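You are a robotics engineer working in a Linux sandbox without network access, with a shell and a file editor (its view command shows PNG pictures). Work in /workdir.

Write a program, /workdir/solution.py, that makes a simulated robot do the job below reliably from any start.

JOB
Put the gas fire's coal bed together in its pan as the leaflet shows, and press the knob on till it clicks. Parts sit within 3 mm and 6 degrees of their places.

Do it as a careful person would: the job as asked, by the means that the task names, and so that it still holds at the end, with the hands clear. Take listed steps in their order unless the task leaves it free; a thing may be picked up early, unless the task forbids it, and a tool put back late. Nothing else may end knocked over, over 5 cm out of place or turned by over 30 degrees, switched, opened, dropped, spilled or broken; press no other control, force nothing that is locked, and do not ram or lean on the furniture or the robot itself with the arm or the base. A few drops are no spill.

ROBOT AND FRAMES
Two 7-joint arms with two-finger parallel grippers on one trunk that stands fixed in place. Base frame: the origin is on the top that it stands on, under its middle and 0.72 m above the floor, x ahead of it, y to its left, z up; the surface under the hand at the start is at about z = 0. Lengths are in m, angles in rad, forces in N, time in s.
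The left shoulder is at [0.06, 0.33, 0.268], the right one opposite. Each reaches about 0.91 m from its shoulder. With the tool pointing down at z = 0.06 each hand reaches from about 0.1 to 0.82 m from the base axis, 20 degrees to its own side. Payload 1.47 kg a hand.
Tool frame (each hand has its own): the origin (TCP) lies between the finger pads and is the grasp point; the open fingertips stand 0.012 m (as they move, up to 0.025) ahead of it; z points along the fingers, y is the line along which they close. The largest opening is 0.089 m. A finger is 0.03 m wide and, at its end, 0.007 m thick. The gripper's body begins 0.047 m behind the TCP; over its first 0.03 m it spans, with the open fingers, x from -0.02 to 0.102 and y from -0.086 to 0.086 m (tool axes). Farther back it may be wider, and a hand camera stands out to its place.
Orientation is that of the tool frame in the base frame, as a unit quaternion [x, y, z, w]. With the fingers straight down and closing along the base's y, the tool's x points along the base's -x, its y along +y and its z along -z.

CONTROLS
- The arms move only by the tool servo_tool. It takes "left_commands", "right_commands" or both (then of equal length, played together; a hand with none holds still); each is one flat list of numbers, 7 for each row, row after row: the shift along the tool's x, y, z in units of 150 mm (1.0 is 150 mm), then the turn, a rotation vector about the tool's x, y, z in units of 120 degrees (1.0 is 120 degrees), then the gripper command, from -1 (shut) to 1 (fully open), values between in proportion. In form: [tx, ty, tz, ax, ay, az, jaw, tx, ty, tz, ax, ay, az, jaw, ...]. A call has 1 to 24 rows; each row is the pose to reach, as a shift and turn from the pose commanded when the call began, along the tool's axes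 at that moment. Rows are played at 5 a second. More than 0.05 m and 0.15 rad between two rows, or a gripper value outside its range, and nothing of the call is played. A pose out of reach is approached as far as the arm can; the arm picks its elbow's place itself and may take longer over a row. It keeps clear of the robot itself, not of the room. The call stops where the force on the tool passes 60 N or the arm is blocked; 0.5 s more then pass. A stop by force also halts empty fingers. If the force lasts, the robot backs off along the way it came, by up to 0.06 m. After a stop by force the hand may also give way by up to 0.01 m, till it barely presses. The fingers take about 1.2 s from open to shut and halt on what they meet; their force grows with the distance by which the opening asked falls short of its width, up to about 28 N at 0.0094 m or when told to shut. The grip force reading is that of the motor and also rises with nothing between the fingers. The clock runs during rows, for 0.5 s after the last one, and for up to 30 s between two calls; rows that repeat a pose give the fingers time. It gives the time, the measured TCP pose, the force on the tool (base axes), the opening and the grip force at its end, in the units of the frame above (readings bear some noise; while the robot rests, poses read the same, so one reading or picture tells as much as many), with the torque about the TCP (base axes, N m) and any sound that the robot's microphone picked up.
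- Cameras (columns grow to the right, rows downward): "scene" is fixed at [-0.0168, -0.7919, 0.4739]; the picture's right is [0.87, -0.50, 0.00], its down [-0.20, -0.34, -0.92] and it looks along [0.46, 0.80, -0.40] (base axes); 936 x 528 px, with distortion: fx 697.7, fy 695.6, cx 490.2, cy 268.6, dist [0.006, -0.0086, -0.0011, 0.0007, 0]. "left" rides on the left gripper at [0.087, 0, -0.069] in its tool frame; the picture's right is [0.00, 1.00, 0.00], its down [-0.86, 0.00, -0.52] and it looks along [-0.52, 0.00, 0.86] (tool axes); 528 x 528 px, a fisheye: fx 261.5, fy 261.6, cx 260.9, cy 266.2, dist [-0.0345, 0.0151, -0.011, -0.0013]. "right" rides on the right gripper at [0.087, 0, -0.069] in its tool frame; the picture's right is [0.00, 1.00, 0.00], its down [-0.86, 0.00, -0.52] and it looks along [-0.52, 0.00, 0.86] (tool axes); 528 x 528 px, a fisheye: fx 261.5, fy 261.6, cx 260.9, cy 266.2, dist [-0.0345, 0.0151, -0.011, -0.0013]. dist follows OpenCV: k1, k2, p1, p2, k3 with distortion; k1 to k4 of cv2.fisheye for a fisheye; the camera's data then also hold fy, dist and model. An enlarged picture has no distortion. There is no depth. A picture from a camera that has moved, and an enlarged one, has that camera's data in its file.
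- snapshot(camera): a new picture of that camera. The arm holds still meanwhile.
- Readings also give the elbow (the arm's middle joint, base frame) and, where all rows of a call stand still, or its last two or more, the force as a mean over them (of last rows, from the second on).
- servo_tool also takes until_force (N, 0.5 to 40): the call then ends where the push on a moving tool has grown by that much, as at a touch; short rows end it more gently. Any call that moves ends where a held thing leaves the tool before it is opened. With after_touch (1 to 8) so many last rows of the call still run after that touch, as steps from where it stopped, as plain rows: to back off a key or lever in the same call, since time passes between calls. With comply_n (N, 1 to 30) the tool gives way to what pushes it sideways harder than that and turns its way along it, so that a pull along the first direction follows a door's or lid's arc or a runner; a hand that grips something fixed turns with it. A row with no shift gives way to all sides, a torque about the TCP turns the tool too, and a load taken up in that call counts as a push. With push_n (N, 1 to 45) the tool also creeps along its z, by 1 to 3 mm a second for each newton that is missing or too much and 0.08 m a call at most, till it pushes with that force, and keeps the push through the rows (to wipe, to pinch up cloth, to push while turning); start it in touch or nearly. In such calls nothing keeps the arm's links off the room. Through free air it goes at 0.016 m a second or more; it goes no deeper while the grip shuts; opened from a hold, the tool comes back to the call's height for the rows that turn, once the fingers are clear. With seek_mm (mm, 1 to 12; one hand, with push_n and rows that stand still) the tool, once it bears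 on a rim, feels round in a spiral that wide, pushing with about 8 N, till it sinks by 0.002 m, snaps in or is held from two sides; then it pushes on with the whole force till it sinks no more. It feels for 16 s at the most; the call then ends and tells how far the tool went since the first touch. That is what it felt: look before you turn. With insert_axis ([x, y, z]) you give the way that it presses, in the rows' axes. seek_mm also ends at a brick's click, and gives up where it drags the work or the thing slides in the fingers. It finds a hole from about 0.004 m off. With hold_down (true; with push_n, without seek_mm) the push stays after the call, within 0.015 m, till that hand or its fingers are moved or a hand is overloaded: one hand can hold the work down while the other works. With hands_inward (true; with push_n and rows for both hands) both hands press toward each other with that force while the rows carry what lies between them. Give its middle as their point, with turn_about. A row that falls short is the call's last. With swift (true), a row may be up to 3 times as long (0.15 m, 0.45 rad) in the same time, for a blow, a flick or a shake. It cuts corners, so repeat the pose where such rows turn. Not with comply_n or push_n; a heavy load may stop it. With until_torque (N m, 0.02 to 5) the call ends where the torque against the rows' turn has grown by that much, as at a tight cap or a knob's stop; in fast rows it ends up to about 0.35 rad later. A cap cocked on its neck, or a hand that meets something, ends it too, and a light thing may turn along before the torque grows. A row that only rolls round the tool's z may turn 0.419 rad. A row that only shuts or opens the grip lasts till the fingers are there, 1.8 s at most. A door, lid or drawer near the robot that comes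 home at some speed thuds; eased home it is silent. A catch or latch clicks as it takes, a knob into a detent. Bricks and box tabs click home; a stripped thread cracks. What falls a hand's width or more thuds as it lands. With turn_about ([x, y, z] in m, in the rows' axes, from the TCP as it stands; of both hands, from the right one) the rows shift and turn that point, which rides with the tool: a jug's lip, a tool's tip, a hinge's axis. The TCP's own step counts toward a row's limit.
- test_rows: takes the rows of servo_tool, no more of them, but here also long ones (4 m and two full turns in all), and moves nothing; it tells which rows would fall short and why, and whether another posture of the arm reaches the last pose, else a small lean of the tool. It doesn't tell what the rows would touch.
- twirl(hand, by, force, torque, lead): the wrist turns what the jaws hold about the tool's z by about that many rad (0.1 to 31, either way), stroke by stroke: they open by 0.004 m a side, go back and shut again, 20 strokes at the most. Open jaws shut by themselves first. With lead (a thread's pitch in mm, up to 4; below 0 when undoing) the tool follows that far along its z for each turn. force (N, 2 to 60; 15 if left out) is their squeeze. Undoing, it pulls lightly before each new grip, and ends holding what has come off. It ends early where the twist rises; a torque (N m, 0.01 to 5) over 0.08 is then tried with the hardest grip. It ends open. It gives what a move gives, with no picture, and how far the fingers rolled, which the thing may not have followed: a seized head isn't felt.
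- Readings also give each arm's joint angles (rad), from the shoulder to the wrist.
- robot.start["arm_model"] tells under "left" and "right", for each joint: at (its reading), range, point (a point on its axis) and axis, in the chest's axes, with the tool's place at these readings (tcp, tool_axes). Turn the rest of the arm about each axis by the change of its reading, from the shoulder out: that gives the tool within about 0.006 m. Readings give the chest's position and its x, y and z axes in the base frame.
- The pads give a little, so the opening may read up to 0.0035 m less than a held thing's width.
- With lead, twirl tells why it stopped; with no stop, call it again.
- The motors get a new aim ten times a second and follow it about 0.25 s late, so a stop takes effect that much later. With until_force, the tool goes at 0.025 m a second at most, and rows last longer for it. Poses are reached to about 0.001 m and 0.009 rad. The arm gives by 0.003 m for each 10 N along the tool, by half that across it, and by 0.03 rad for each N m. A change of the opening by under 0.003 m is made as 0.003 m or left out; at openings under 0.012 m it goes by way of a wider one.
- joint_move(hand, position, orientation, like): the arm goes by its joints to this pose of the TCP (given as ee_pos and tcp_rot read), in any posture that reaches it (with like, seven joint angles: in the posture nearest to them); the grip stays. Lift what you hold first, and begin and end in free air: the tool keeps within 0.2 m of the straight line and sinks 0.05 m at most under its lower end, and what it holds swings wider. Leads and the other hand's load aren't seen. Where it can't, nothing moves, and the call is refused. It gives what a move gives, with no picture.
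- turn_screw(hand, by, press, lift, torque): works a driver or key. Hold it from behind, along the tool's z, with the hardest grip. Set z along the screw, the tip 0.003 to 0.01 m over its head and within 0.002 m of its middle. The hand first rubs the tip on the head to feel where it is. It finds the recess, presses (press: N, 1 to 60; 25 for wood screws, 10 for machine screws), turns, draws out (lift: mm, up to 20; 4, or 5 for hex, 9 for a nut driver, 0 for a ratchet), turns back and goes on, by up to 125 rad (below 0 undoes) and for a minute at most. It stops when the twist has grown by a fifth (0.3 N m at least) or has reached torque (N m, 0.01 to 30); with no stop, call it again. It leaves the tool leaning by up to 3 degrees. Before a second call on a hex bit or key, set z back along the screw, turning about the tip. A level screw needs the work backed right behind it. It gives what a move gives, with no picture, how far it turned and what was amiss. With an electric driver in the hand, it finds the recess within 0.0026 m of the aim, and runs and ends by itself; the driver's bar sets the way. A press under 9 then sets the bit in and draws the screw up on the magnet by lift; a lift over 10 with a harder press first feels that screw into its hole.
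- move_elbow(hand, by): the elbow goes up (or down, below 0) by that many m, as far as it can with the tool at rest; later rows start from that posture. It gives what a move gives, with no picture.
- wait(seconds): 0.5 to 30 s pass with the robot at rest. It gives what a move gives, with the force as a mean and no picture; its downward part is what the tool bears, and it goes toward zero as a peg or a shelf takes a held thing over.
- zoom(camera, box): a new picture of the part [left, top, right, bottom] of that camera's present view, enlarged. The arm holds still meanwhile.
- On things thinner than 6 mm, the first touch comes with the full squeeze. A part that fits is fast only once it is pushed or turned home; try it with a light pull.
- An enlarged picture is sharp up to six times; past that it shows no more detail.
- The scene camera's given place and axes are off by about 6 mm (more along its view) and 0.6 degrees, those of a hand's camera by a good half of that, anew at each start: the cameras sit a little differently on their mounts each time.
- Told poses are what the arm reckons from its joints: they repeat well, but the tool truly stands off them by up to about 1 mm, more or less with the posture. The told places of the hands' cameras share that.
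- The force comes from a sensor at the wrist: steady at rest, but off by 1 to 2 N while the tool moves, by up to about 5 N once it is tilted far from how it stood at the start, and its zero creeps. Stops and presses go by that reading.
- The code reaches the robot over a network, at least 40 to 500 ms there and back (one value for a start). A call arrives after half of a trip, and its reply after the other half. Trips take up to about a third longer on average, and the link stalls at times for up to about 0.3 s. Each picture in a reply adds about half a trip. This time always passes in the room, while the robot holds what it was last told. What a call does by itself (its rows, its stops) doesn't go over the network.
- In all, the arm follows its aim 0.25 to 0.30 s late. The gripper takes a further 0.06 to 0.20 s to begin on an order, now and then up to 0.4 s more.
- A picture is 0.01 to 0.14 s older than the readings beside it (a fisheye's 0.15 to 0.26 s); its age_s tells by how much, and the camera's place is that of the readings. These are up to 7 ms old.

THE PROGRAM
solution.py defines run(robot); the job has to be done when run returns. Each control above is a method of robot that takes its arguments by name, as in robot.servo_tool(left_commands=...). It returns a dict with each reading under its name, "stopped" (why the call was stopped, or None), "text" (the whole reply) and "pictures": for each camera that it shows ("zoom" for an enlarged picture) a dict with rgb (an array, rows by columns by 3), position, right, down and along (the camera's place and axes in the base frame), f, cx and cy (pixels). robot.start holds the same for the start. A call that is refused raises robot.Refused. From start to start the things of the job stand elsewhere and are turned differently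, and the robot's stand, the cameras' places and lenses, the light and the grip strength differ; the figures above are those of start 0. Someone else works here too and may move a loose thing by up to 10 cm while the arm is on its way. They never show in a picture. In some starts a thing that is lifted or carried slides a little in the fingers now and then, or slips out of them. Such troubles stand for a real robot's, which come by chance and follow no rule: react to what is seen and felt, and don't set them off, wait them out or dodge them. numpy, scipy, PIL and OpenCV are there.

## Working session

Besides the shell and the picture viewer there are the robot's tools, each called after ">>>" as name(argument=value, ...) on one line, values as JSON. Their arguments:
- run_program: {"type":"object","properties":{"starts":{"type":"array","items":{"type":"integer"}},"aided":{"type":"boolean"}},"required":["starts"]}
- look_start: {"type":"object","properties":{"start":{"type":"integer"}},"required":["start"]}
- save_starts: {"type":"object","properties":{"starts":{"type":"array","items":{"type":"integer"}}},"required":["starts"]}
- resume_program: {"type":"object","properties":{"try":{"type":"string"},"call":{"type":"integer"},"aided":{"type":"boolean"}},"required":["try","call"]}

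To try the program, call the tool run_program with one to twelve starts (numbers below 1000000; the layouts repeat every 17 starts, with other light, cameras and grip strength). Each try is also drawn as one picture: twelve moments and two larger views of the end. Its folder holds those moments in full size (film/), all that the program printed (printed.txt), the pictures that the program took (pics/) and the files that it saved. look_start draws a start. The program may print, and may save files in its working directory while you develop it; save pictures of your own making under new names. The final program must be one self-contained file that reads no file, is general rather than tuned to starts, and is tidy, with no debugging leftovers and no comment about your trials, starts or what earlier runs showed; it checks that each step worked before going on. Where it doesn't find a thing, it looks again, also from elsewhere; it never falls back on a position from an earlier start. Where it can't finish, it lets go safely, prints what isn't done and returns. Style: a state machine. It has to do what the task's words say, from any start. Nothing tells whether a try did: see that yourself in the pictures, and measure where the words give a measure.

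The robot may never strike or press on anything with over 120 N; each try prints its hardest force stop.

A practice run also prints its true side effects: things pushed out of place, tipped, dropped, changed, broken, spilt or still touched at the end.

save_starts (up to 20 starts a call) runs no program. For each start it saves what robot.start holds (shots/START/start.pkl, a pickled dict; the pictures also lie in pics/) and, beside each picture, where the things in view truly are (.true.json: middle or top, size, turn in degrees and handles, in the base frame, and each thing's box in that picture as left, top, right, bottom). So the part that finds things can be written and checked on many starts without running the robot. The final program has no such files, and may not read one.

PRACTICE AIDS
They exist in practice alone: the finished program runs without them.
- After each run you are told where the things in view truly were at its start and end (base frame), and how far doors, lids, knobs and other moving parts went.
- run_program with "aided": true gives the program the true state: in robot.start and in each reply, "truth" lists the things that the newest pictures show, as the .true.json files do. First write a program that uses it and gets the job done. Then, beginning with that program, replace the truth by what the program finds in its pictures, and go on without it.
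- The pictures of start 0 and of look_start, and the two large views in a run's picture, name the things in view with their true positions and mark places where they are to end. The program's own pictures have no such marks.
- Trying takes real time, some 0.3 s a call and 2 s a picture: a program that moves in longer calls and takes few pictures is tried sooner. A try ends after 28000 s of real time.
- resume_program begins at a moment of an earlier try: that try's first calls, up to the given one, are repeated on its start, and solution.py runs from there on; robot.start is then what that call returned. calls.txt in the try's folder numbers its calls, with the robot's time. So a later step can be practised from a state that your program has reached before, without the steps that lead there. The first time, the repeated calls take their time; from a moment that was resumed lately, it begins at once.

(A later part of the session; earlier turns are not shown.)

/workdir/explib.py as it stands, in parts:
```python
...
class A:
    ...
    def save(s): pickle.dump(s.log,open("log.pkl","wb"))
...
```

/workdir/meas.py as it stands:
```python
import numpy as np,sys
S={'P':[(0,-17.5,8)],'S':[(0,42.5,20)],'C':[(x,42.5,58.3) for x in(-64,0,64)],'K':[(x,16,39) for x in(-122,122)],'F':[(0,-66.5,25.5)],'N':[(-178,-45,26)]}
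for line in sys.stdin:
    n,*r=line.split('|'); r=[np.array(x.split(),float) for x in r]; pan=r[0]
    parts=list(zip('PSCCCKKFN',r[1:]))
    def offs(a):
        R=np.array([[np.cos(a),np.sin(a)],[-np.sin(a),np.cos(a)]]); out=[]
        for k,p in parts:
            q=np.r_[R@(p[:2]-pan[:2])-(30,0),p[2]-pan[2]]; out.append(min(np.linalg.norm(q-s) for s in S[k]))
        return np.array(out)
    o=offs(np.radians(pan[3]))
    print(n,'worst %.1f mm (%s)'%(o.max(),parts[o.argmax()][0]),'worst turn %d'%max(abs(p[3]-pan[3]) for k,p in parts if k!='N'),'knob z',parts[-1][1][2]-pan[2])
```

>>> run_program(starts=[81013,81014,81015,81016,81017,81018,81019,81020,81021,81022,81023,81024])

```text
start 81013: the program ran to its end; ended at 974 s after 591 calls; force stops 0; side effects: none; picture: runs/050_start81013/film.png
truly, at the start (base frame, m): burner pan middle [0.367, 0.107, 0.025], turned -79.0 degrees; burner plaque middle [0.328, 0.331, 0.009], turned 5.0 degrees; coal support middle [0.278, 0.42, 0.021], turned 23.0 degrees; moulded coal middle [0.472, -0.107, 0.017], turned -79.0 degrees; moulded coal middle [0.471, -0.18, 0.017], turned -14.0 degrees; moulded coal middle [0.554, -0.308, 0.017], turned 84.0 degrees; side cheek middle [0.237, -0.281, 0.054], turned -102.0 degrees; side cheek middle [0.225, -0.339, 0.054], turned -102.0 degrees; brass fret middle [0.393, -0.221, 0.04], turned -88.0 degrees; valve knob middle [0.096, 0.172, 0.007], turned 161.0 degrees; fret stand middle [0.393, -0.221, 0.007], turned -88.0 degrees; gas fire leaflet middle [0.595, 0.045, 0.128], turned -82.0 degrees; cheek rack middle [0.231, -0.31, 0.007], turned -102.0 degrees
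truly, at the end (base frame, m): burner pan middle [0.367, 0.107, 0.025], turned -79.0 degrees; burner plaque middle [0.355, 0.074, 0.033], turned -79.0 degrees; coal support middle [0.414, 0.086, 0.045], turned -79.0 degrees; moulded coal middle [0.426, 0.024, 0.083], turned -77.0 degrees; moulded coal middle [0.414, 0.087, 0.083], turned -79.0 degrees; moulded coal middle [0.402, 0.148, 0.083], turned -80.0 degrees; side cheek middle [0.364, 0.2, 0.064], turned -79.0 degrees; side cheek middle [0.413, -0.039, 0.064], turned -79.0 degrees; brass fret middle [0.308, 0.064, 0.05], turned -79.0 degrees; verandah post middle [0.28, 0.684, 0.075], turned -83.0 degrees; verandah post middle [0.271, 0.754, 0.075], turned -83.0 degrees; fretwork beam middle [0.207, 0.745, 0.026], turned -83.0 degrees; sale sign middle [0.346, 0.763, 0.041], turned -83.0 degrees; cedar slat middle [0.397, -0.783, 0.072], turned -83.0 degrees; post rack middle [0.281, 0.755, 0.009], turned -83.0 degrees; cedar slat middle [0.442, -0.777, 0.072], turned -83.0 degrees
The brass fret seems to have shifted in the fingers.
The brass fret seems to have shifted in the fingers.
The brass fret seems to have shifted in the fingers.
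The brass fret seems to have shifted in the fingers.
The brass fret seems to have shifted in the fingers.
The valve knob is not seen where it was; looking for it.
The valve knob seems to have shifted in the fingers.
The valve knob seems to have shifted in the fingers.
The coal bed is laid and the knob has clicked on.

start 81014: the program ran to its end; ended at 945 s after 602 calls; force stops 0; side effects: none; picture: runs/050_start81014/film.png
truly, at the start (base frame, m): burner pan middle [0.295, 0.32, 0.027], turned -66.0 degrees; burner plaque middle [0.164, 0.521, 0.011], turned 13.0 degrees; coal support middle [0.091, 0.615, 0.023], turned -12.0 degrees; moulded coal middle [0.422, 0.108, 0.019], turned -66.0 degrees; moulded coal middle [0.452, 0.021, 0.019], turned -12.0 degrees; moulded coal middle [0.542, -0.074, 0.019], turned 100.0 degrees; side cheek middle [0.144, -0.073, 0.056], turned -97.0 degrees; side cheek middle [0.137, -0.133, 0.056], turned -97.0 degrees; brass fret middle [0.361, -0.019, 0.042], turned -70.0 degrees; valve knob middle [0.111, 0.416, 0.009], turned -153.0 degrees; fret stand middle [0.361, -0.019, 0.009], turned -70.0 degrees; verandah post middle [0.166, 0.885, 0.077], turned -77.0 degrees; short pine tree middle [0.242, 0.887, 0.073], turned -77.0 degrees; verandah post middle [0.15, 0.954, 0.077], turned -77.0 degrees; fretwork beam middle [0.087, 0.939, 0.028], turned -77.0 degrees; gas fire leaflet middle [0.529, 0.353, 0.13], turned -79.0 degrees
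truly, at the end (base frame, m): burner pan middle [0.295, 0.319, 0.027], turned -65.0 degrees; burner plaque middle [0.291, 0.285, 0.035], turned -66.0 degrees; coal support middle [0.346, 0.31, 0.047], turned -65.0 degrees; moulded coal middle [0.346, 0.31, 0.085], turned -65.0 degrees; moulded coal middle [0.32, 0.367, 0.085], turned -68.0 degrees; moulded coal middle [0.373, 0.252, 0.085], turned -68.0 degrees; side cheek middle [0.272, 0.41, 0.066], turned -66.0 degrees; side cheek middle [0.373, 0.188, 0.066], turned -66.0 degrees; brass fret middle [0.247, 0.264, 0.052], turned -65.0 degrees; valve knob middle [0.192, 0.435, 0.053], turned -170.0 degrees; cedar slat middle [0.416, -0.565, 0.074], turned -77.0 degrees; cedar slat middle [0.459, -0.555, 0.074], turned -77.0 degrees; cedar slat middle [0.503, -0.545, 0.074], turned -77.0 degrees; short pine tree middle [0.242, 0.887, 0.073], turned -77.0 degrees; verandah post middle [0.166, 0.885, 0.077], turned -77.0 degrees; cedar slat middle [0.547, -0.535, 0.074], turned -77.0 degrees
The side cheek seems to have shifted in the fingers.
The brass fret has slipped out of the fingers.
The brass fret is not seen where it was; looking for it.
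The coal bed is laid and the knob has clicked on.

start 81015: the program ran to its end; ended at 981 s after 595 calls; force stops 0; side effects: none; picture: runs/050_start81015/film.png
truly, at the start (base frame, m): burner pan middle [0.392, 0.279, 0.02], turned -91.0 degrees; burner plaque middle [0.413, 0.51, 0.004], turned -1.0 degrees; coal support middle [0.392, 0.611, 0.016], turned -13.0 degrees; moulded coal middle [0.54, 0.039, 0.012], turned -107.0 degrees; moulded coal middle [0.589, -0.067, 0.012], turned 11.0 degrees; moulded coal middle [0.497, -0.197, 0.012], turned 35.0 degrees; side cheek middle [0.246, -0.058, 0.049], turned -82.0 degrees; side cheek middle [0.254, -0.117, 0.049], turned -82.0 degrees; brass fret middle [0.386, -0.095, 0.035], turned -94.0 degrees; valve knob middle [0.173, 0.389, 0.002], turned 151.0 degrees; fret stand middle [0.386, -0.095, 0.002], turned -94.0 degrees; gas fire leaflet middle [0.623, 0.292, 0.123], turned -95.0 degrees; cheek rack middle [0.25, -0.088, 0.002], turned -82.0 degrees
truly, at the end (base frame, m): burner pan middle [0.392, 0.279, 0.02], turned -91.0 degrees; burner plaque middle [0.374, 0.249, 0.028], turned -91.0 degrees; coal support middle [0.433, 0.248, 0.04], turned -91.0 degrees; moulded coal middle [0.435, 0.312, 0.078], turned -90.0 degrees; moulded coal middle [0.434, 0.249, 0.078], turned -91.0 degrees; moulded coal middle [0.432, 0.185, 0.078], turned -92.0 degrees; side cheek middle [0.409, 0.37, 0.059], turned -91.0 degrees; side cheek middle [0.404, 0.126, 0.059], turned -91.0 degrees; brass fret middle [0.325, 0.25, 0.045], turned -91.0 degrees; valve knob middle [0.35, 0.427, 0.046], turned 69.0 degrees; cedar slat middle [0.282, -0.605, 0.067], turned -95.0 degrees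; cedar slat middle [0.327, -0.609, 0.067], turned -95.0 degrees; cedar slat middle [0.371, -0.613, 0.067], turned -95.0 degrees; cedar slat middle [0.416, -0.617, 0.067], turned -95.0 degrees; cedar slat middle [0.461, -0.621, 0.067], turned -95.0 degrees; slat rack middle [0.371, -0.613, 0.005], turned -95.0 degrees
The valve knob is not seen where it was; looking for it.
The coal bed is laid and the knob has clicked on.

start 81016: the program ran to its end; ended at 937 s after 510 calls; force stops 0; side effects: none; picture: runs/050_start81016/film.png
truly, at the start (base frame, m): burner pan middle [0.38, 0.182, 0.02], turned -87.0 degrees; burner plaque middle [0.297, 0.425, 0.004], turned -6.0 degrees; coal support middle [0.256, 0.527, 0.016], turned 1.0 degrees; moulded coal middle [0.48, -0.079, 0.012], turned -98.0 degrees; moulded coal middle [0.421, -0.147, 0.012], turned -10.0 degrees; moulded coal middle [0.505, -0.243, 0.012], turned 38.0 degrees; side cheek middle [0.089, -0.1, 0.049], turned -87.0 degrees; side cheek middle [0.092, -0.16, 0.049], turned -87.0 degrees; brass fret middle [0.346, -0.146, 0.035], turned -96.0 degrees; valve knob middle [0.235, 0.245, 0.002], turned 179.0 degrees; fret stand middle [0.346, -0.146, 0.002], turned -96.0 degrees; gas fire leaflet middle [0.619, 0.167, 0.124], turned -95.0 degrees; cheek rack middle [0.091, -0.13, 0.002], turned -87.0 degrees
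truly, at the end (base frame, m): burner pan middle [0.38, 0.182, 0.02], turned -87.0 degrees; burner plaque middle [0.364, 0.152, 0.028], turned -87.0 degrees; coal support middle [0.423, 0.155, 0.04], turned -88.0 degrees; moulded coal middle [0.424, 0.154, 0.078], turned -89.0 degrees; moulded coal middle [0.421, 0.219, 0.078], turned -86.0 degrees; moulded coal middle [0.426, 0.091, 0.078], turned -88.0 degrees; side cheek middle [0.392, 0.274, 0.059], turned -87.0 degrees; side cheek middle [0.403, 0.031, 0.059], turned -87.0 degrees; brass fret middle [0.315, 0.15, 0.045], turned -87.0 degrees; valve knob middle [0.328, 0.328, 0.046], turned -15.0 degrees; cedar slat middle [0.211, -0.675, 0.068], turned -96.0 degrees; cedar slat middle [0.256, -0.68, 0.068], turned -96.0 degrees; cedar slat middle [0.301, -0.685, 0.068], turned -96.0 degrees; cedar slat middle [0.346, -0.69, 0.068], turned -96.0 degrees; cedar slat middle [0.39, -0.695, 0.068], turned -96.0 degrees; slat rack middle [0.301, -0.685, 0.005], turned -96.0 degrees
The valve knob seems to have shifted in the fingers.
The valve knob seems to have shifted in the fingers.
The coal bed is laid and the knob has clicked on.

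start 81017: the program ran to its end; ended at 926 s after 529 calls; force stops 0; side effects: none; picture: runs/050_start81017/film.png
truly, at the start (base frame, m): burner pan middle [0.335, 0.28, 0.02], turned -99.0 degrees; burner plaque middle [0.248, 0.502, 0.004], turned 6.0 degrees; coal support middle [0.266, 0.573, 0.016], turned 1.0 degrees; moulded coal middle [0.473, 0.027, 0.012], turned -79.0 degrees; moulded coal middle [0.437, -0.044, 0.012], turned 9.0 degrees; moulded coal middle [0.482, -0.123, 0.012], turned 32.0 degrees; side cheek middle [0.122, -0.158, 0.049], turned -83.0 degrees; side cheek middle [0.129, -0.217, 0.049], turned -83.0 degrees; brass fret middle [0.358, -0.111, 0.035], turned -81.0 degrees; valve knob middle [0.103, 0.409, 0.002], turned 158.0 degrees; verandah post middle [0.292, 0.857, 0.07], turned -86.0 degrees; fretwork beam middle [0.221, 0.922, 0.021], turned -86.0 degrees; fret stand middle [0.358, -0.111, 0.002], turned -81.0 degrees; verandah post middle [0.286, 0.927, 0.07], turned -86.0 degrees; gas fire leaflet middle [0.571, 0.293, 0.123], turned -86.0 degrees; short pine tree middle [0.367, 0.847, 0.066], turned -86.0 degrees
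truly, at the end (base frame, m): burner pan middle [0.335, 0.28, 0.02], turned -99.0 degrees; burner plaque middle [0.312, 0.253, 0.028], turned -99.0 degrees; coal support middle [0.372, 0.244, 0.04], turned -99.0 degrees; moulded coal middle [0.381, 0.307, 0.078], turned -98.0 degrees; moulded coal middle [0.372, 0.243, 0.078], turned -99.0 degrees; moulded coal middle [0.362, 0.181, 0.078], turned -101.0 degrees; side cheek middle [0.365, 0.368, 0.059], turned -99.0 degrees; side cheek middle [0.327, 0.127, 0.059], turned -99.0 degrees; brass fret middle [0.265, 0.261, 0.045], turned -99.0 degrees; valve knob middle [0.314, 0.433, 0.046], turned 151.0 degrees; cedar slat middle [0.326, -0.615, 0.067], turned -86.0 degrees; cedar slat middle [0.371, -0.611, 0.067], turned -86.0 degrees; cedar slat middle [0.416, -0.608, 0.067], turned -86.0 degrees; cedar slat middle [0.461, -0.605, 0.067], turned -86.0 degrees; slat rack middle [0.416, -0.608, 0.005], turned -86.0 degrees; verandah post middle [0.292, 0.857, 0.07], turned -86.0 degrees
The moulded coal seems to have shifted in the fingers.
The valve knob seems to have shifted in the fingers.
The valve knob seems to have shifted in the fingers.
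The valve knob seems to have shifted in the fingers.
The valve knob seems to have shifted in the fingers.
The valve knob seems to have shifted in the fingers.
The coal bed is laid and the knob has clicked on.

start 81018: the program ran to its end; ended at 1839 s after 879 calls; force stops 0; side effects: none; picture: runs/050_start81018/film.png
truly, at the start (base frame, m): burner pan middle [0.347, 0.287, 0.019], turned -85.0 degrees; burner plaque middle [0.259, 0.529, 0.003], turned 3.0 degrees; coal support middle [0.358, 0.668, 0.015], turned 5.0 degrees; moulded coal middle [0.545, 0.064, 0.011], turned -105.0 degrees; moulded coal middle [0.564, -0.015, 0.011], turned -30.0 degrees; moulded coal middle [0.537, -0.113, 0.011], turned 91.0 degrees; side cheek middle [0.15, -0.052, 0.048], turned -55.0 degrees; side cheek middle [0.184, -0.101, 0.048], turned -55.0 degrees; brass fret middle [0.412, -0.059, 0.035], turned -86.0 degrees; valve knob middle [0.155, 0.34, 0.001], turned -180.0 degrees; fret stand middle [0.412, -0.059, 0.001], turned -86.0 degrees; verandah post middle [0.369, 0.888, 0.069], turned -88.0 degrees; gas fire leaflet middle [0.576, 0.358, 0.123], turned -89.0 degrees; short pine tree middle [0.444, 0.877, 0.066], turned -88.0 degrees; fretwork beam middle [0.301, 0.956, 0.02], turned -88.0 degrees; verandah post middle [0.366, 0.958, 0.069], turned -88.0 degrees
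truly, at the end (base frame, m): burner pan middle [0.347, 0.287, 0.019], turned -85.0 degrees; burner plaque middle [0.332, 0.255, 0.027], turned -85.0 degrees; coal support middle [0.392, 0.261, 0.039], turned -85.0 degrees; moulded coal middle [0.391, 0.261, 0.077], turned -84.0 degrees; moulded coal middle [0.386, 0.326, 0.077], turned -84.0 degrees; moulded coal middle [0.399, 0.197, 0.077], turned -85.0 degrees; side cheek middle [0.377, 0.137, 0.058], turned -85.0 degrees; side cheek middle [0.355, 0.379, 0.058], turned -85.0 degrees; brass fret middle [0.284, 0.251, 0.045], turned -85.0 degrees; valve knob middle [0.288, 0.43, 0.045], turned -130.0 degrees; cedar slat middle [0.356, -0.584, 0.067], turned -88.0 degrees; cedar slat middle [0.401, -0.582, 0.067], turned -88.0 degrees; cedar slat middle [0.446, -0.58, 0.067], turned -88.0 degrees; cedar slat middle [0.491, -0.578, 0.067], turned -88.0 degrees; slat rack middle [0.446, -0.58, 0.004], turned -88.0 degrees; cedar slat middle [0.536, -0.576, 0.067], turned -88.0 degrees
The side cheek seems to have shifted in the fingers.
The side cheek seems to have shifted in the fingers.
The moulded coal seems to have shifted in the fingers.
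The coal bed is laid and the knob has clicked on.

start 81019: the program ran to its end; ended at 923 s after 540 calls; force stops 0; side effects: none; picture: runs/050_start81019/film.png
truly, at the start (base frame, m): burner pan middle [0.426, 0.06, 0.028], turned -87.0 degrees; burner plaque middle [0.305, 0.298, 0.012], turned -10.0 degrees; coal support middle [0.278, 0.416, 0.024], turned -21.0 degrees; moulded coal middle [0.523, -0.199, 0.02], turned -96.0 degrees; moulded coal middle [0.469, -0.266, 0.02], turned -24.0 degrees; moulded coal middle [0.566, -0.329, 0.02], turned 48.0 degrees; side cheek middle [0.259, -0.352, 0.057], turned -101.0 degrees; side cheek middle [0.248, -0.411, 0.057], turned -101.0 degrees; brass fret middle [0.387, -0.271, 0.044], turned -95.0 degrees; valve knob middle [0.229, 0.164, 0.01], turned 153.0 degrees; fret stand middle [0.387, -0.271, 0.01], turned -95.0 degrees; cheek rack middle [0.253, -0.381, 0.01], turned -101.0 degrees; gas fire leaflet middle [0.646, 0.042, 0.132], turned -94.0 degrees
truly, at the end (base frame, m): burner pan middle [0.426, 0.06, 0.028], turned -87.0 degrees; burner plaque middle [0.41, 0.029, 0.036], turned -87.0 degrees; coal support middle [0.469, 0.032, 0.048], turned -87.0 degrees; moulded coal middle [0.466, 0.095, 0.086], turned -88.0 degrees; moulded coal middle [0.468, 0.033, 0.086], turned -87.0 degrees; moulded coal middle [0.472, -0.031, 0.086], turned -88.0 degrees; side cheek middle [0.437, 0.153, 0.067], turned -87.0 degrees; side cheek middle [0.45, -0.091, 0.067], turned -86.0 degrees; brass fret middle [0.362, 0.026, 0.054], turned -87.0 degrees; valve knob middle [0.373, 0.205, 0.054], turned -161.0 degrees; cedar slat middle [0.274, -0.803, 0.076], turned -94.0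 degrees; verandah post middle [0.452, 0.658, 0.078], turned -94.0 degrees; cedar slat middle [0.319, -0.807, 0.076], turned -94.0 degrees; cedar slat middle [0.364, -0.81, 0.076], turned -94.0 degrees; cheek rack middle [0.253, -0.381, 0.01], turned -101.0 degrees; cedar slat middle [0.409, -0.813, 0.076], turned -94.0 degrees
The burner plaque seems to have shifted in the fingers.
The side cheek seems to have shifted in the fingers.
The brass fret seems to have shifted in the fingers.
The brass fret seems to have shifted in the fingers.
The coal bed is laid and the knob has clicked on.

start 81020: the program ran to its end; ended at 903 s after 531 calls; force stops 0; side effects: none; picture: runs/050_start81020/film.png
truly, at the start (base frame, m): burner pan middle [0.347, 0.107, 0.025], turned -91.0 degrees; burner plaque middle [0.283, 0.363, 0.009], turned 2.0 degrees; coal support middle [0.356, 0.472, 0.021], turned 3.0 degrees; moulded coal middle [0.478, -0.109, 0.017], turned -103.0 degrees; moulded coal middle [0.575, -0.159, 0.017], turned -49.0 degrees; moulded coal middle [0.473, -0.313, 0.017], turned 83.0 degrees; side cheek middle [0.313, -0.384, 0.054], turned -87.0 degrees; side cheek middle [0.316, -0.444, 0.054], turned -87.0 degrees; brass fret middle [0.359, -0.214, 0.041], turned -94.0 degrees; valve knob middle [0.212, 0.231, 0.007], turned -177.0 degrees; fret stand middle [0.359, -0.214, 0.007], turned -94.0 degrees; gas fire leaflet middle [0.608, 0.158, 0.129], turned -94.0 degrees; cheek rack middle [0.315, -0.414, 0.007], turned -87.0 degrees
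truly, at the end (base frame, m): burner pan middle [0.347, 0.107, 0.025], turned -91.0 degrees; burner plaque middle [0.329, 0.076, 0.033], turned -91.0 degrees; coal support middle [0.388, 0.076, 0.045], turned -91.0 degrees; moulded coal middle [0.388, 0.077, 0.083], turned -93.0 degrees; moulded coal middle [0.387, 0.012, 0.083], turned -90.0 degrees; moulded coal middle [0.39, 0.139, 0.083], turned -90.0 degrees; side cheek middle [0.364, 0.198, 0.064], turned -91.0 degrees; side cheek middle [0.361, -0.045, 0.064], turned -91.0 degrees; brass fret middle [0.28, 0.077, 0.051], turned -91.0 degrees; valve knob middle [0.303, 0.255, 0.051], turned -102.0 degrees; cedar slat middle [0.256, -0.775, 0.073], turned -93.0 degrees; cedar slat middle [0.301, -0.777, 0.073], turned -93.0 degrees; verandah post middle [0.41, 0.689, 0.075], turned -93.0 degrees; cedar slat middle [0.346, -0.78, 0.073], turned -93.0 degrees; cedar slat middle [0.391, -0.782, 0.073], turned -93.0 degrees; short pine tree middle [0.484, 0.67, 0.072], turned -93.0 degrees
The brass fret seems to have shifted in the fingers.
The moulded coal seems to have shifted in the fingers.
The moulded coal is not seen where it was; looking for it.
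The coal bed is laid and the knob has clicked on.

start 81021: the program ran to its end; ended at 1175 s after 637 calls; force stops 0; side effects: none; picture: runs/050_start81021/film.png
truly, at the start (base frame, m): burner pan middle [0.38, 0.289, 0.02], turned -97.0 degrees; burner plaque middle [0.28, 0.535, 0.004], turned -4.0 degrees; coal support middle [0.304, 0.664, 0.016], turned 35.0 degrees; moulded coal middle [0.497, 0.059, 0.013], turned -83.0 degrees; moulded coal middle [0.501, -0.008, 0.013], turned 2.0 degrees; moulded coal middle [0.506, -0.098, 0.013], turned 81.0 degrees; side cheek middle [0.209, -0.028, 0.049], turned -120.0 degrees; side cheek middle [0.179, -0.08, 0.049], turned -120.0 degrees; brass fret middle [0.379, -0.07, 0.036], turned -90.0 degrees; valve knob middle [0.217, 0.306, 0.002], turned -140.0 degrees; fret stand middle [0.379, -0.07, 0.002], turned -90.0 degrees; verandah post middle [0.397, 0.886, 0.07], turned -90.0 degrees; fretwork beam middle [0.332, 0.956, 0.021], turned -90.0 degrees; short pine tree middle [0.472, 0.871, 0.067], turned -90.0 degrees; verandah post middle [0.397, 0.956, 0.07], turned -90.0 degrees; cheek rack middle [0.194, -0.054, 0.002], turned -120.0 degrees
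truly, at the end (base frame, m): burner pan middle [0.379, 0.289, 0.02], turned -96.0 degrees; burner plaque middle [0.358, 0.26, 0.028], turned -96.0 degrees; coal support middle [0.418, 0.254, 0.04], turned -96.0 degrees; moulded coal middle [0.418, 0.254, 0.079], turned -95.0 degrees; moulded coal middle [0.424, 0.317, 0.079], turned -97.0 degrees; moulded coal middle [0.41, 0.19, 0.079], turned -97.0 degrees; side cheek middle [0.405, 0.378, 0.059], turned -96.0 degrees; side cheek middle [0.378, 0.135, 0.059], turned -96.0 degrees; brass fret middle [0.31, 0.266, 0.046], turned -96.0 degrees; valve knob middle [0.351, 0.441, 0.046], turned -18.0 degrees; cedar slat middle [0.323, -0.584, 0.068], turned -90.0 degrees; cedar slat middle [0.368, -0.584, 0.068], turned -90.0 degrees; cedar slat middle [0.413, -0.584, 0.068], turned -90.0 degrees; cedar slat middle [0.458, -0.584, 0.068], turned -90.0 degrees; slat rack middle [0.413, -0.584, 0.005], turned -90.0 degrees; cedar slat middle [0.503, -0.584, 0.068], turned -90.0 degrees
The coal support has slipped out of the fingers.
The coal support is not seen where it was; looking for it.
The side cheek seems to have shifted in the fingers.
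The moulded coal is not seen where it was; looking for it.
The moulded coal seems to have shifted in the fingers.
The coal bed is laid and the knob has clicked on.

start 81022: the program ran to its end; ended at 867 s after 544 calls; force stops 0; side effects: none; picture: runs/050_start81022/film.png
truly, at the start (base frame, m): burner pan middle [0.352, 0.175, 0.029], turned -90.0 degrees; burner plaque middle [0.28, 0.391, 0.013], turned 5.0 degrees; coal support middle [0.326, 0.517, 0.025], turned 1.0 degrees; moulded coal middle [0.554, 0.003, 0.021], turned -82.0 degrees; moulded coal middle [0.515, -0.075, 0.021], turned 14.0 degrees; moulded coal middle [0.612, -0.206, 0.021], turned 86.0 degrees; side cheek middle [0.28, -0.318, 0.058], turned -66.0 degrees; side cheek middle [0.304, -0.373, 0.058], turned -66.0 degrees; brass fret middle [0.405, -0.153, 0.044], turned -83.0 degrees; valve knob middle [0.161, 0.267, 0.011], turned -156.0 degrees; gas fire leaflet middle [0.576, 0.269, 0.132], turned -81.0 degrees; fret stand middle [0.405, -0.153, 0.011], turned -83.0 degrees; cheek rack middle [0.292, -0.346, 0.011], turned -66.0 degrees
truly, at the end (base frame, m): burner pan middle [0.352, 0.175, 0.029], turned -90.0 degrees; burner plaque middle [0.334, 0.144, 0.037], turned -90.0 degrees; coal support middle [0.394, 0.145, 0.049], turned -90.0 degrees; moulded coal middle [0.393, 0.081, 0.087], turned -90.0 degrees; moulded coal middle [0.394, 0.146, 0.087], turned -89.0 degrees; moulded coal middle [0.394, 0.208, 0.087], turned -93.0 degrees; side cheek middle [0.368, 0.266, 0.068], turned -90.0 degrees; side cheek middle [0.368, 0.023, 0.068], turned -90.0 degrees; brass fret middle [0.286, 0.144, 0.054], turned -90.0 degrees; valve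 knob middle [0.307, 0.323, 0.055], turned -38.0 degrees; verandah post middle [0.282, 0.758, 0.079], turned -82.0 degrees; short pine tree middle [0.358, 0.753, 0.075], turned -82.0 degrees; cedar slat middle [0.4, -0.709, 0.076], turned -82.0 degrees; verandah post middle [0.272, 0.827, 0.079], turned -82.0 degrees; cedar slat middle [0.445, -0.703, 0.076], turned -82.0 degrees; fretwork beam middle [0.208, 0.819, 0.03], turned -82.0 degrees
The brass fret seems to have shifted in the fingers.
The brass fret seems to have shifted in the fingers.
The brass fret seems to have shifted in the fingers.
The brass fret seems to have shifted in the fingers.
The moulded coal seems to have shifted in the fingers.
The coal bed is laid and the knob has clicked on.

start 81023: the program ran to its end; ended at 782 s after 473 calls; force stops 0; side effects: none; picture: runs/050_start81023/film.png
truly, at the start (base frame, m): burner pan middle [0.394, 0.24, 0.021], turned -96.0 degrees; burner plaque middle [0.462, 0.488, 0.005], turned -4.0 degrees; coal support middle [0.416, 0.583, 0.017], turned -17.0 degrees; moulded coal middle [0.486, -0.014, 0.013], turned -101.0 degrees; moulded coal middle [0.464, -0.09, 0.013], turned -9.0 degrees; moulded coal middle [0.474, -0.184, 0.013], turned 65.0 degrees; side cheek middle [0.161, -0.084, 0.05], turned -122.0 degrees; side cheek middle [0.129, -0.135, 0.05], turned -122.0 degrees; brass fret middle [0.387, -0.089, 0.036], turned -100.0 degrees; valve knob middle [0.197, 0.348, 0.003], turned 150.0 degrees; gas fire leaflet middle [0.66, 0.131, 0.124], turned -100.0 degrees; fret stand middle [0.387, -0.089, 0.003], turned -100.0 degrees; short pine tree middle [0.605, 0.797, 0.067], turned -99.0 degrees; verandah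 post middle [0.533, 0.823, 0.071], turned -99.0 degrees
truly, at the end (base frame, m): burner pan middle [0.394, 0.24, 0.021], turned -96.0 degrees; burner plaque middle [0.373, 0.212, 0.029], turned -96.0 degrees; coal support middle [0.433, 0.206, 0.041], turned -96.0 degrees; moulded coal middle [0.432, 0.206, 0.079], turned -94.0 degrees; moulded coal middle [0.44, 0.27, 0.079], turned -95.0 degrees; moulded coal middle [0.427, 0.141, 0.079], turned -95.0 degrees; side cheek middle [0.419, 0.33, 0.06], turned -95.0 degrees; side cheek middle [0.394, 0.088, 0.06], turned -95.0 degrees; brass fret middle [0.325, 0.217, 0.046], turned -96.0 degrees; valve knob middle [0.363, 0.392, 0.047], turned 130.0 degrees; cedar slat middle [0.237, -0.618, 0.069], turned -99.0 degrees; cedar slat middle [0.281, -0.625, 0.069], turned -99.0 degrees; cedar slat middle [0.326, -0.632, 0.069], turned -99.0 degrees; cedar slat middle [0.37, -0.639, 0.069], turned -99.0 degrees; cedar slat middle [0.415, -0.646, 0.069], turned -99.0 degrees; slat rack middle [0.326, -0.632, 0.006], turned -99.0 degrees
The coal support seems to have shifted in the fingers.
The moulded coal seems to have shifted in the fingers.
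The coal bed is laid and the knob has clicked on.

start 81024: the program ran to its end; ended at 749 s after 460 calls; force stops 0; side effects: none; picture: runs/050_start81024/film.png
truly, at the start (base frame, m): burner pan middle [0.371, 0.121, 0.021], turned -81.0 degrees; burner plaque middle [0.297, 0.357, 0.005], turned 21.0 degrees; coal support middle [0.243, 0.451, 0.017], turned 13.0 degrees; moulded coal middle [0.552, -0.107, 0.013], turned -82.0 degrees; moulded coal middle [0.513, -0.193, 0.013], turned -4.0 degrees; moulded coal middle [0.57, -0.259, 0.013], turned 26.0 degrees; side cheek middle [0.251, -0.376, 0.05], turned -62.0 degrees; side cheek middle [0.279, -0.429, 0.05], turned -62.0 degrees; brass fret middle [0.43, -0.232, 0.036], turned -79.0 degrees; valve knob middle [0.198, 0.258, 0.003], turned -148.0 degrees; gas fire leaflet middle [0.591, 0.162, 0.124], turned -89.0 degrees; fret stand middle [0.43, -0.232, 0.003], turned -79.0 degrees; cheek rack middle [0.265, -0.403, 0.003], turned -62.0 degrees
truly, at the end (base frame, m): burner pan middle [0.371, 0.121, 0.021], turned -81.0 degrees; burner plaque middle [0.358, 0.088, 0.029], turned -81.0 degrees; coal support middle [0.417, 0.098, 0.041], turned -81.0 degrees; moulded coal middle [0.407, 0.162, 0.079], turned -83.0 degrees; moulded coal middle [0.416, 0.098, 0.079], turned -81.0 degrees; moulded coal middle [0.426, 0.036, 0.079], turned -81.0 degrees; side cheek middle [0.373, 0.214, 0.06], turned -82.0 degrees; side cheek middle [0.41, -0.026, 0.06], turned -81.0 degrees; brass fret middle [0.31, 0.082, 0.046], turned -81.0 degrees; valve knob middle [0.304, 0.26, 0.047], turned 155.0 degrees; verandah post middle [0.32, 0.712, 0.071], turned -83.0 degrees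; short pine tree middle [0.397, 0.706, 0.067], turned -83.0 degrees; verandah post middle [0.311, 0.781, 0.071], turned -83.0 degrees; fretwork beam middle [0.247, 0.773, 0.022], turned -83.0 degrees; cheek rack middle [0.265, -0.403, 0.003], turned -62.0 degrees; cedar slat middle [0.433, -0.756, 0.069], turned -83.0 degrees
The coal bed is laid and the knob has clicked on.
```

```bash
cd /workdir && ls runs | tail -5; ls runs/049* | head -30; wc solution.py
```

```text
050_start81020
050_start81021
050_start81022
050_start81023
050_start81024
runs/049_start81001:
calls.txt
film
film.png
pics
printed.txt
solution.py

runs/049_start81002:
calls.txt
film
film.png
pics
printed.txt
solution.py

runs/049_start81003:
calls.txt
film
film.png
pics
printed.txt
solution.py

runs/049_start81004:
calls.txt
film
film.png
pics
printed.txt
  2361  14109 114626 solution.py
```

```bash
cd /workdir && cat > m050.txt <<'EOF'
81014|295 319 27 -65.4|291 285 35 -66|346 310 47 -65|346 310 85 -65|320 367 85 -68|373 252 85 -68|272 410 66 -66|373 188 66 -66|247 264 52 -65|192 435 53 0
81015|392 279 20 -91|374 249 28 -91|433 248 40 -91|435 312 78 -90|434 249 78 -91|432 185 78 -92|409 370 59 -91|404 126 59 -91|325 250 45 -91|350 427 46 0
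81016|380 182 20 -87|364 152 28 -87|423 155 40 -88|424 154 78 -89|421 219 78 -86|426 91 78 -88|392 274 59 -87|403 31 59 -87|315 150 45 -87|328 328 46 0
81017|335 280 20 -99|312 253 28 -99|372 244 40 -99|381 307 78 -98|372 243 78 -99|362 181 78 -101|365 368 59 -99|327 127 59 -99|265 261 45 -99|314 433 46 0
81018|347 287 19 -85|332 255 27 -85|392 261 39 -85|391 261 77 -84|386 326 77 -84|399 197 77 -85|377 137 58 -85|355 379 58 -85|284 251 45 -85|288 430 45 0
81019|426 60 28 -87|410 29 36 -87|469 32 48 -87|466 95 86 -88|468 33 86 -87|472 -31 86 -88|437 153 67 -87|450 -91 67 -86|362 26 54 -87|373 205 54 0
81020|347 107 25 -91|329 76 33 -91|388 76 45 -91|388 77 83 -93|387 12 83 -90|390 139 83 -90|364 198 64 -91|361 -45 64 -91|280 77 51 -91|303 255 51 0
81021|379 289 20 -96|358 260 28 -96|418 254 40 -96|418 254 79 -95|424 317 79 -97|410 190 79 -97|405 378 59 -96|378 135 59 -96|310 266 46 -96|351 441 46 0
81022|352 175 29 -90|334 144 37 -90|394 145 49 -90|393 81 87 -90|394 146 87 -89|394 208 87 -93|368 266 68 -90|368 23 68 -90|286 144 54 -90|307 323 55 0
81023|394 240 21 -96|373 212 29 -96|433 206 41 -96|432 206 79 -94|440 270 79 -95|427 141 79 -95|419 330 60 -95|394 88 60 -95|325 217 46 -96|363 392 47 0
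81024|371 121 21 -81|358 88 29 -81|417 98 41 -81|407 162 79 -83|416 98 79 -81|426 36 79 -81|373 214 60 -82|410 -26 60 -81|310 82 46 -81|304 260 47 0
EOF
python meas.py < m050.txt
echo "81013 without knob (last column is the fret's height):"
echo "81013|367 107 25 -79|355 74 33 -79|414 86 45 -79|426 24 83 -77|414 87 83 -79|402 148 83 -80|364 200 64 -79|413 -39 64 -79|308 64 50 -79" | python meas.py
echo; tail -45 runs/050_start81013/calls.txt | cut -c1-220; ls runs/050_start81013/pics | tail -20; ls runs/050_start81013/film
```

```text
81014 worst 1.0 mm (K) worst turn 2 knob z 26.0
81015 worst 1.5 mm (K) worst turn 1 knob z 26.0
81016 worst 1.5 mm (C) worst turn 2 knob z 26.0
81017 worst 1.3 mm (C) worst turn 2 knob z 26.0
81018 worst 1.5 mm (C) worst turn 1 knob z 26.0
81019 worst 2.2 mm (C) worst turn 1 knob z 26.0
81020 worst 1.8 mm (N) worst turn 2 knob z 26.0
81021 worst 1.9 mm (C) worst turn 1 knob z 26.0
81022 worst 1.5 mm (C) worst turn 3 knob z 26.0
81023 worst 1.7 mm (N) worst turn 2 knob z 26.0
81024 worst 2.1 mm (C) worst turn 2 knob z 26.0
81013 without knob (last column is the fret's height):
81013 worst 1.4 mm (C) worst turn 2 knob z 25.0

547 924.5 s wait
548 924.6 s snapshot
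549 924.9 s test_rows
550 929.1 s servo_tool
551 930.2 s wait
552 930.3 s snapshot
553 930.5 s test_rows
554 932.6 s servo_tool
555 933.7 s wait
556 933.8 s snapshot
557 934.3 s test_rows
558 936.1 s servo_tool
559 937.3 s wait
560 937.4 s snapshot
561 938.0 s test_rows
562 940.6 s servo_tool
563 941.7 s wait
564 941.8 s snapshot
565 942.7 s test_rows
566 944.6 s servo_tool
567 945.7 s wait
568 945.8 s snapshot
569 946.3 s test_rows
570 949.5 s servo_tool
571 950.6 s wait
572 950.7 s snapshot
573 951.2 s test_rows
574 953.8 s servo_tool
575 954.9 s wait
576 955.0 s snapshot
577 955.7 s test_rows
578 957.8 s servo_tool
579 958.9 s wait
580 959.0 s snapshot
581 959.3 s test_rows
582 961.2 s servo_tool
583 962.3 s wait
584 962.5 s snapshot
585 962.8 s test_rows
586 965.3 s servo_tool
587 966.5 s wait
588 966.5 s snapshot
589 966.8 s test_rows
590 971.5 s servo_tool
591 974.1 s servo_tool
600_left.json
600_left.png
604_left.json
604_left.png
609_left.json
609_left.png
613_left.json
613_left.png
617_left.json
617_left.png
621_left.json
621_left.png
625_left.json
625_left.png
629_left.json
629_left.png
633_left.json
633_left.png
637_left.json
637_left.png
00_0s.png
01_29s.png
02_73s.png
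03_104s.png
04_163s.png
05_244s.png
06_304s.png
07_421s.png
08_524s.png
09_646s.png
10_888s.png
11_974s.png
```

View /workdir/runs/050_start81013/film.png

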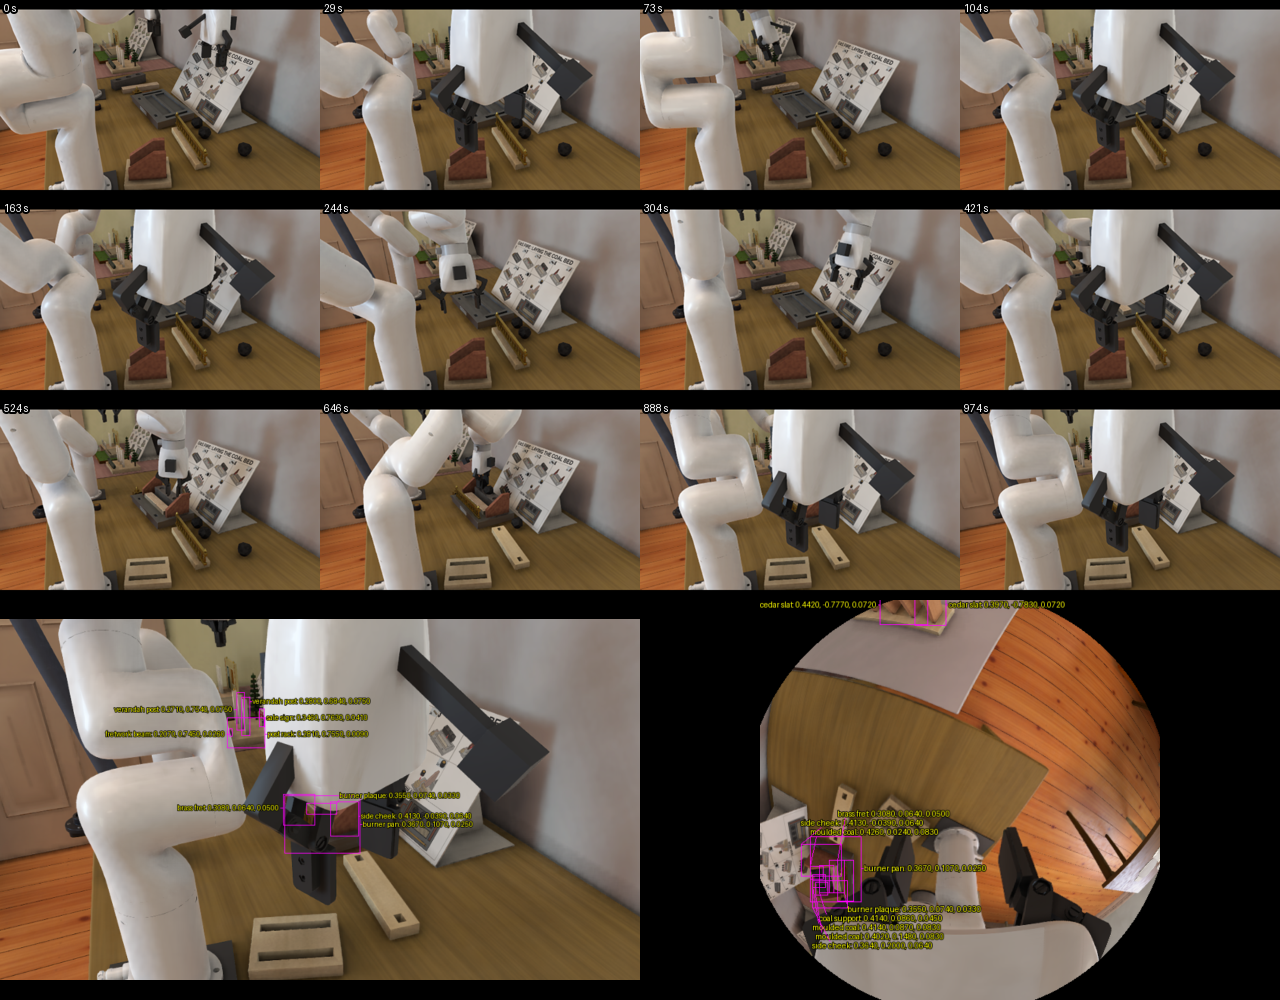

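View /workdir/runs/050_start81018/film.png

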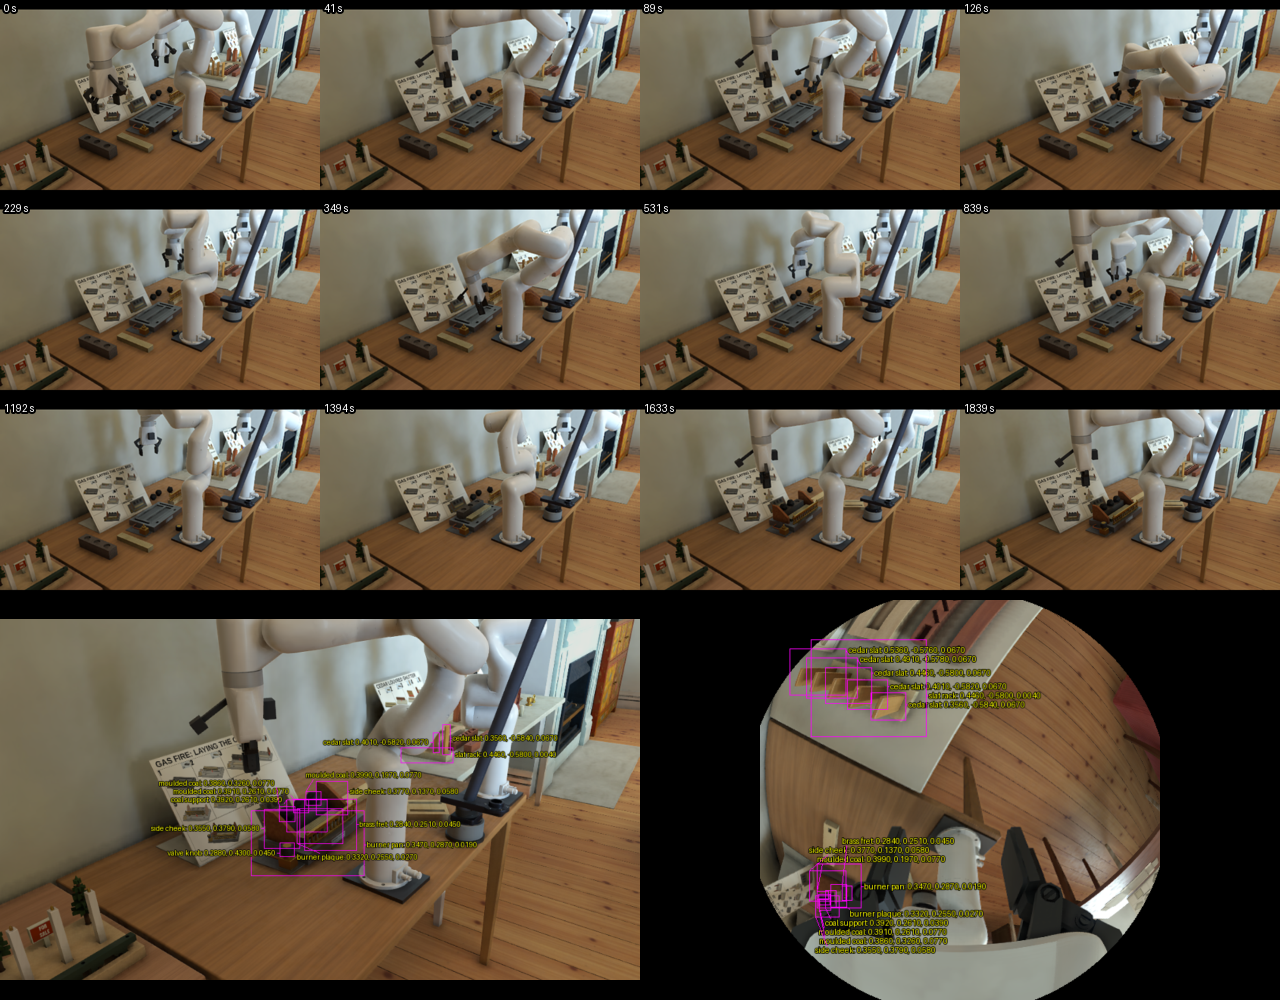

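```bash
cd /workdir && cat raw.py; ls src; wc -l src/*; cat build.sh; cat mont.py; ls runs/050_start81013/pics | grep png | tail -24 | tr '\n' ' '; echo; cat runs/050_start81018/printed.txt; ls runs/050_start81018/pics | grep -c png
```

```text
from plan_dev import *
import json
_l=pickle.load(open('runs/047_start70010/log.pkl','rb'))
def _camtool(h):
    l=[l for l in _l if l['cam']==h][0]; p=l['pic']; A=np.array([p['right'],p['down'],p['along']]).T
    return inv(pose(p['position'],Rotation.from_matrix(A).as_rotvec()))@tool_of(l['st'],h)
CT={h:_camtool(h) for h in('left','right')}
def rawviews(d,arms,upto=10**9,count=None):
    out=[]
    for f in sorted(glob.glob(d+'/pics/*.png'),key=lambda f:int(f.split('/')[-1].split('_')[0])):
        n,h=f.split('/')[-1][:-4].split('_'); n=int(n)
        if n==0 or n>upto: continue
        p=json.load(open(f[:-4]+'.json')); p['rgb']=cv2.imread(f)[...,::-1].copy()
        A=np.array([p['right'],p['down'],p['along']]).T
        v=View(p,arms[h=='right'],pose(p['position'],Rotation.from_matrix(A).as_rotvec())@CT[h],FULL_OPENING); v.rgb=p['rgb']; v.n=n; out.append(v)
        if count and len(out)==count: break
    return out
def startup(d,verbose=True):
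    job=Job(FakeRobot()); sc=job.scene; vs=rawviews(d,job.arms,count=12)
    for a in job.arms: a.mount=mount_by_fingers([v for v in vs[:6] if v.arm is a])
    best=max(vs[:6],key=lambda view:max((p.score for p in sc.guesses([view],PAN)),default=0))
    sc.pan=sc.find(PAN,[best]); sc.table=sc.pan.pose[2,3]
    return job,sc,vs
def replay(d,until='choose',verbose=False):
    job=Job(FakeRobot()); sc=job.scene; vs=rawviews(d,job.arms,count=100); todo=list(vs)
    for a in job.arms: a.aim=a.parked
    def travel(s,arm,end):
        ok=todo[0].arm is arm and apart(todo[0].tool,end)[0]<0.012 and apart(todo[0].tool,end)[1]<0.1
        if verbose: print('travel',arm.name,end[:3,3],todo[0].n,todo[0].tool[:3,3],ok)
        if ok: arm.aim=end
        return ok
    Scene.travel=travel; Arm.look=lambda a:todo.pop(0)
    def park(s,a): a.aim=a.parked
    Scene.park=park
    state=job.find_pan
    while state.__name__!=until: state=state()
    return job,sc,vs,todo
def go_on(job,todo,upto):
    sc=job.scene
    Arm.tool=property(lambda a:a.aim)
    for a in job.arms: a.w=FULL_OPENING
    Arm.opening=property(lambda a:a.w)
    def look(a):
        v=todo.pop(0); a.aim=v.tool
        if a.order: a.w=a.order
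        v.opening=a.w; return v
    def move(a,T,*x,**k): a.aim=T; return True
    def grip(a,o): a.order=min(o,FULL_OPENING); a.w=a.order or job.pick.grip.width-0.002
    Arm.look,Arm.move,Arm.grip=look,move,grip
    def insert(j): j.arm.aim=j.seated_tool(); return j.release
    Job.insert=insert
    feas=Job.feasible
    def feasible(j):
        d,a=apart(backed(j.part.pose@j.pick.grip.tool,LOOK_BACK),todo[0].tool)
        return d<0.012 and a<0.1 and todo[0].arm is j.arm and feas(j)
    Job.feasible=feasible
    state=job.choose
    while state and todo and todo[0].n<upto:
        name=state.__name__; state=state()
        print(name,job.step,job.pick and job.part.kind.name,todo[0].n,job.goal and (job.goal.way,round(job.goal.cost,1)),job.pick and (round(job.part.score,2),job.part.pose[:3,3]),flush=True)
a_geom.py
b_kit.py
c_view.py
d_find.py
e_arm.py
f_plan.py
g_scene.py
h_job.py
i_run.py
   171 src/a_geom.py
   302 src/b_kit.py
   162 src/c_view.py
   355 src/d_find.py
   187 src/e_arm.py
   336 src/f_plan.py
   389 src/g_scene.py
   455 src/h_job.py
     4 src/i_run.py
  2361 total
cd /workdir; cat src/[a-h]_*.py devlog.py $1 > solution.py; cat src/[a-i]_*.py > final.py; python lint.py final.py; python -c "import solution"
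import pickle,numpy as np,cv2
from PIL import Image
for cam in ['scene','left','right']:
    ims=[]
    for s in range(17):
        st=pickle.load(open(f'shots/{s}/start.pkl','rb'))
        im=st['pictures'][cam]['rgb'].copy()
        cv2.putText(im,str(s),(10,30),0,1,(255,255,0),2)
        ims.append(im)
    ims.append(np.zeros_like(ims[0]))
    n=3 if cam=='scene' else 6
    M=np.vstack([np.hstack(ims[i:i+n]) for i in range(0,18,n)])
    sc=0.6
    Image.fromarray(cv2.resize(M,None,fx=sc,fy=sc,interpolation=cv2.INTER_AREA)).save(f'v/m_{cam}.png')
521_left.png 525_left.png 529_left.png 534_left.png 541_left.png 553_left.png 557_left.png 561_left.png 566_left.png 570_left.png 573_left.png 576_left.png 585_left.png 596_left.png 600_left.png 604_left.png 609_left.png 613_left.png 617_left.png 621_left.png 625_left.png 629_left.png 633_left.png 637_left.png 
The side cheek seems to have shifted in the fingers.
The side cheek seems to have shifted in the fingers.
The moulded coal seems to have shifted in the fingers.
The coal bed is laid and the knob has clicked on.
187
```

```bash
cd /workdir && python - <<'EOF'
import glob
from PIL import Image
f=sorted(glob.glob('runs/050_start81013/pics/*_left.png'))[-15:]
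W=Image.new('RGB',(400*5,400*3))
for i,p in enumerate(f): W.paste(Image.open(p).resize((400,400)),(400*(i%5),400*(i//5)))
W.save('v/end81013.png'); print(f)
EOF
```

```text
['runs/050_start81013/pics/570_left.png', 'runs/050_start81013/pics/573_left.png', 'runs/050_start81013/pics/576_left.png', 'runs/050_start81013/pics/585_left.png', 'runs/050_start81013/pics/596_left.png', 'runs/050_start81013/pics/600_left.png', 'runs/050_start81013/pics/604_left.png', 'runs/050_start81013/pics/609_left.png', 'runs/050_start81013/pics/613_left.png', 'runs/050_start81013/pics/617_left.png', 'runs/050_start81013/pics/621_left.png', 'runs/050_start81013/pics/625_left.png', 'runs/050_start81013/pics/629_left.png', 'runs/050_start81013/pics/633_left.png', 'runs/050_start81013/pics/637_left.png']
```

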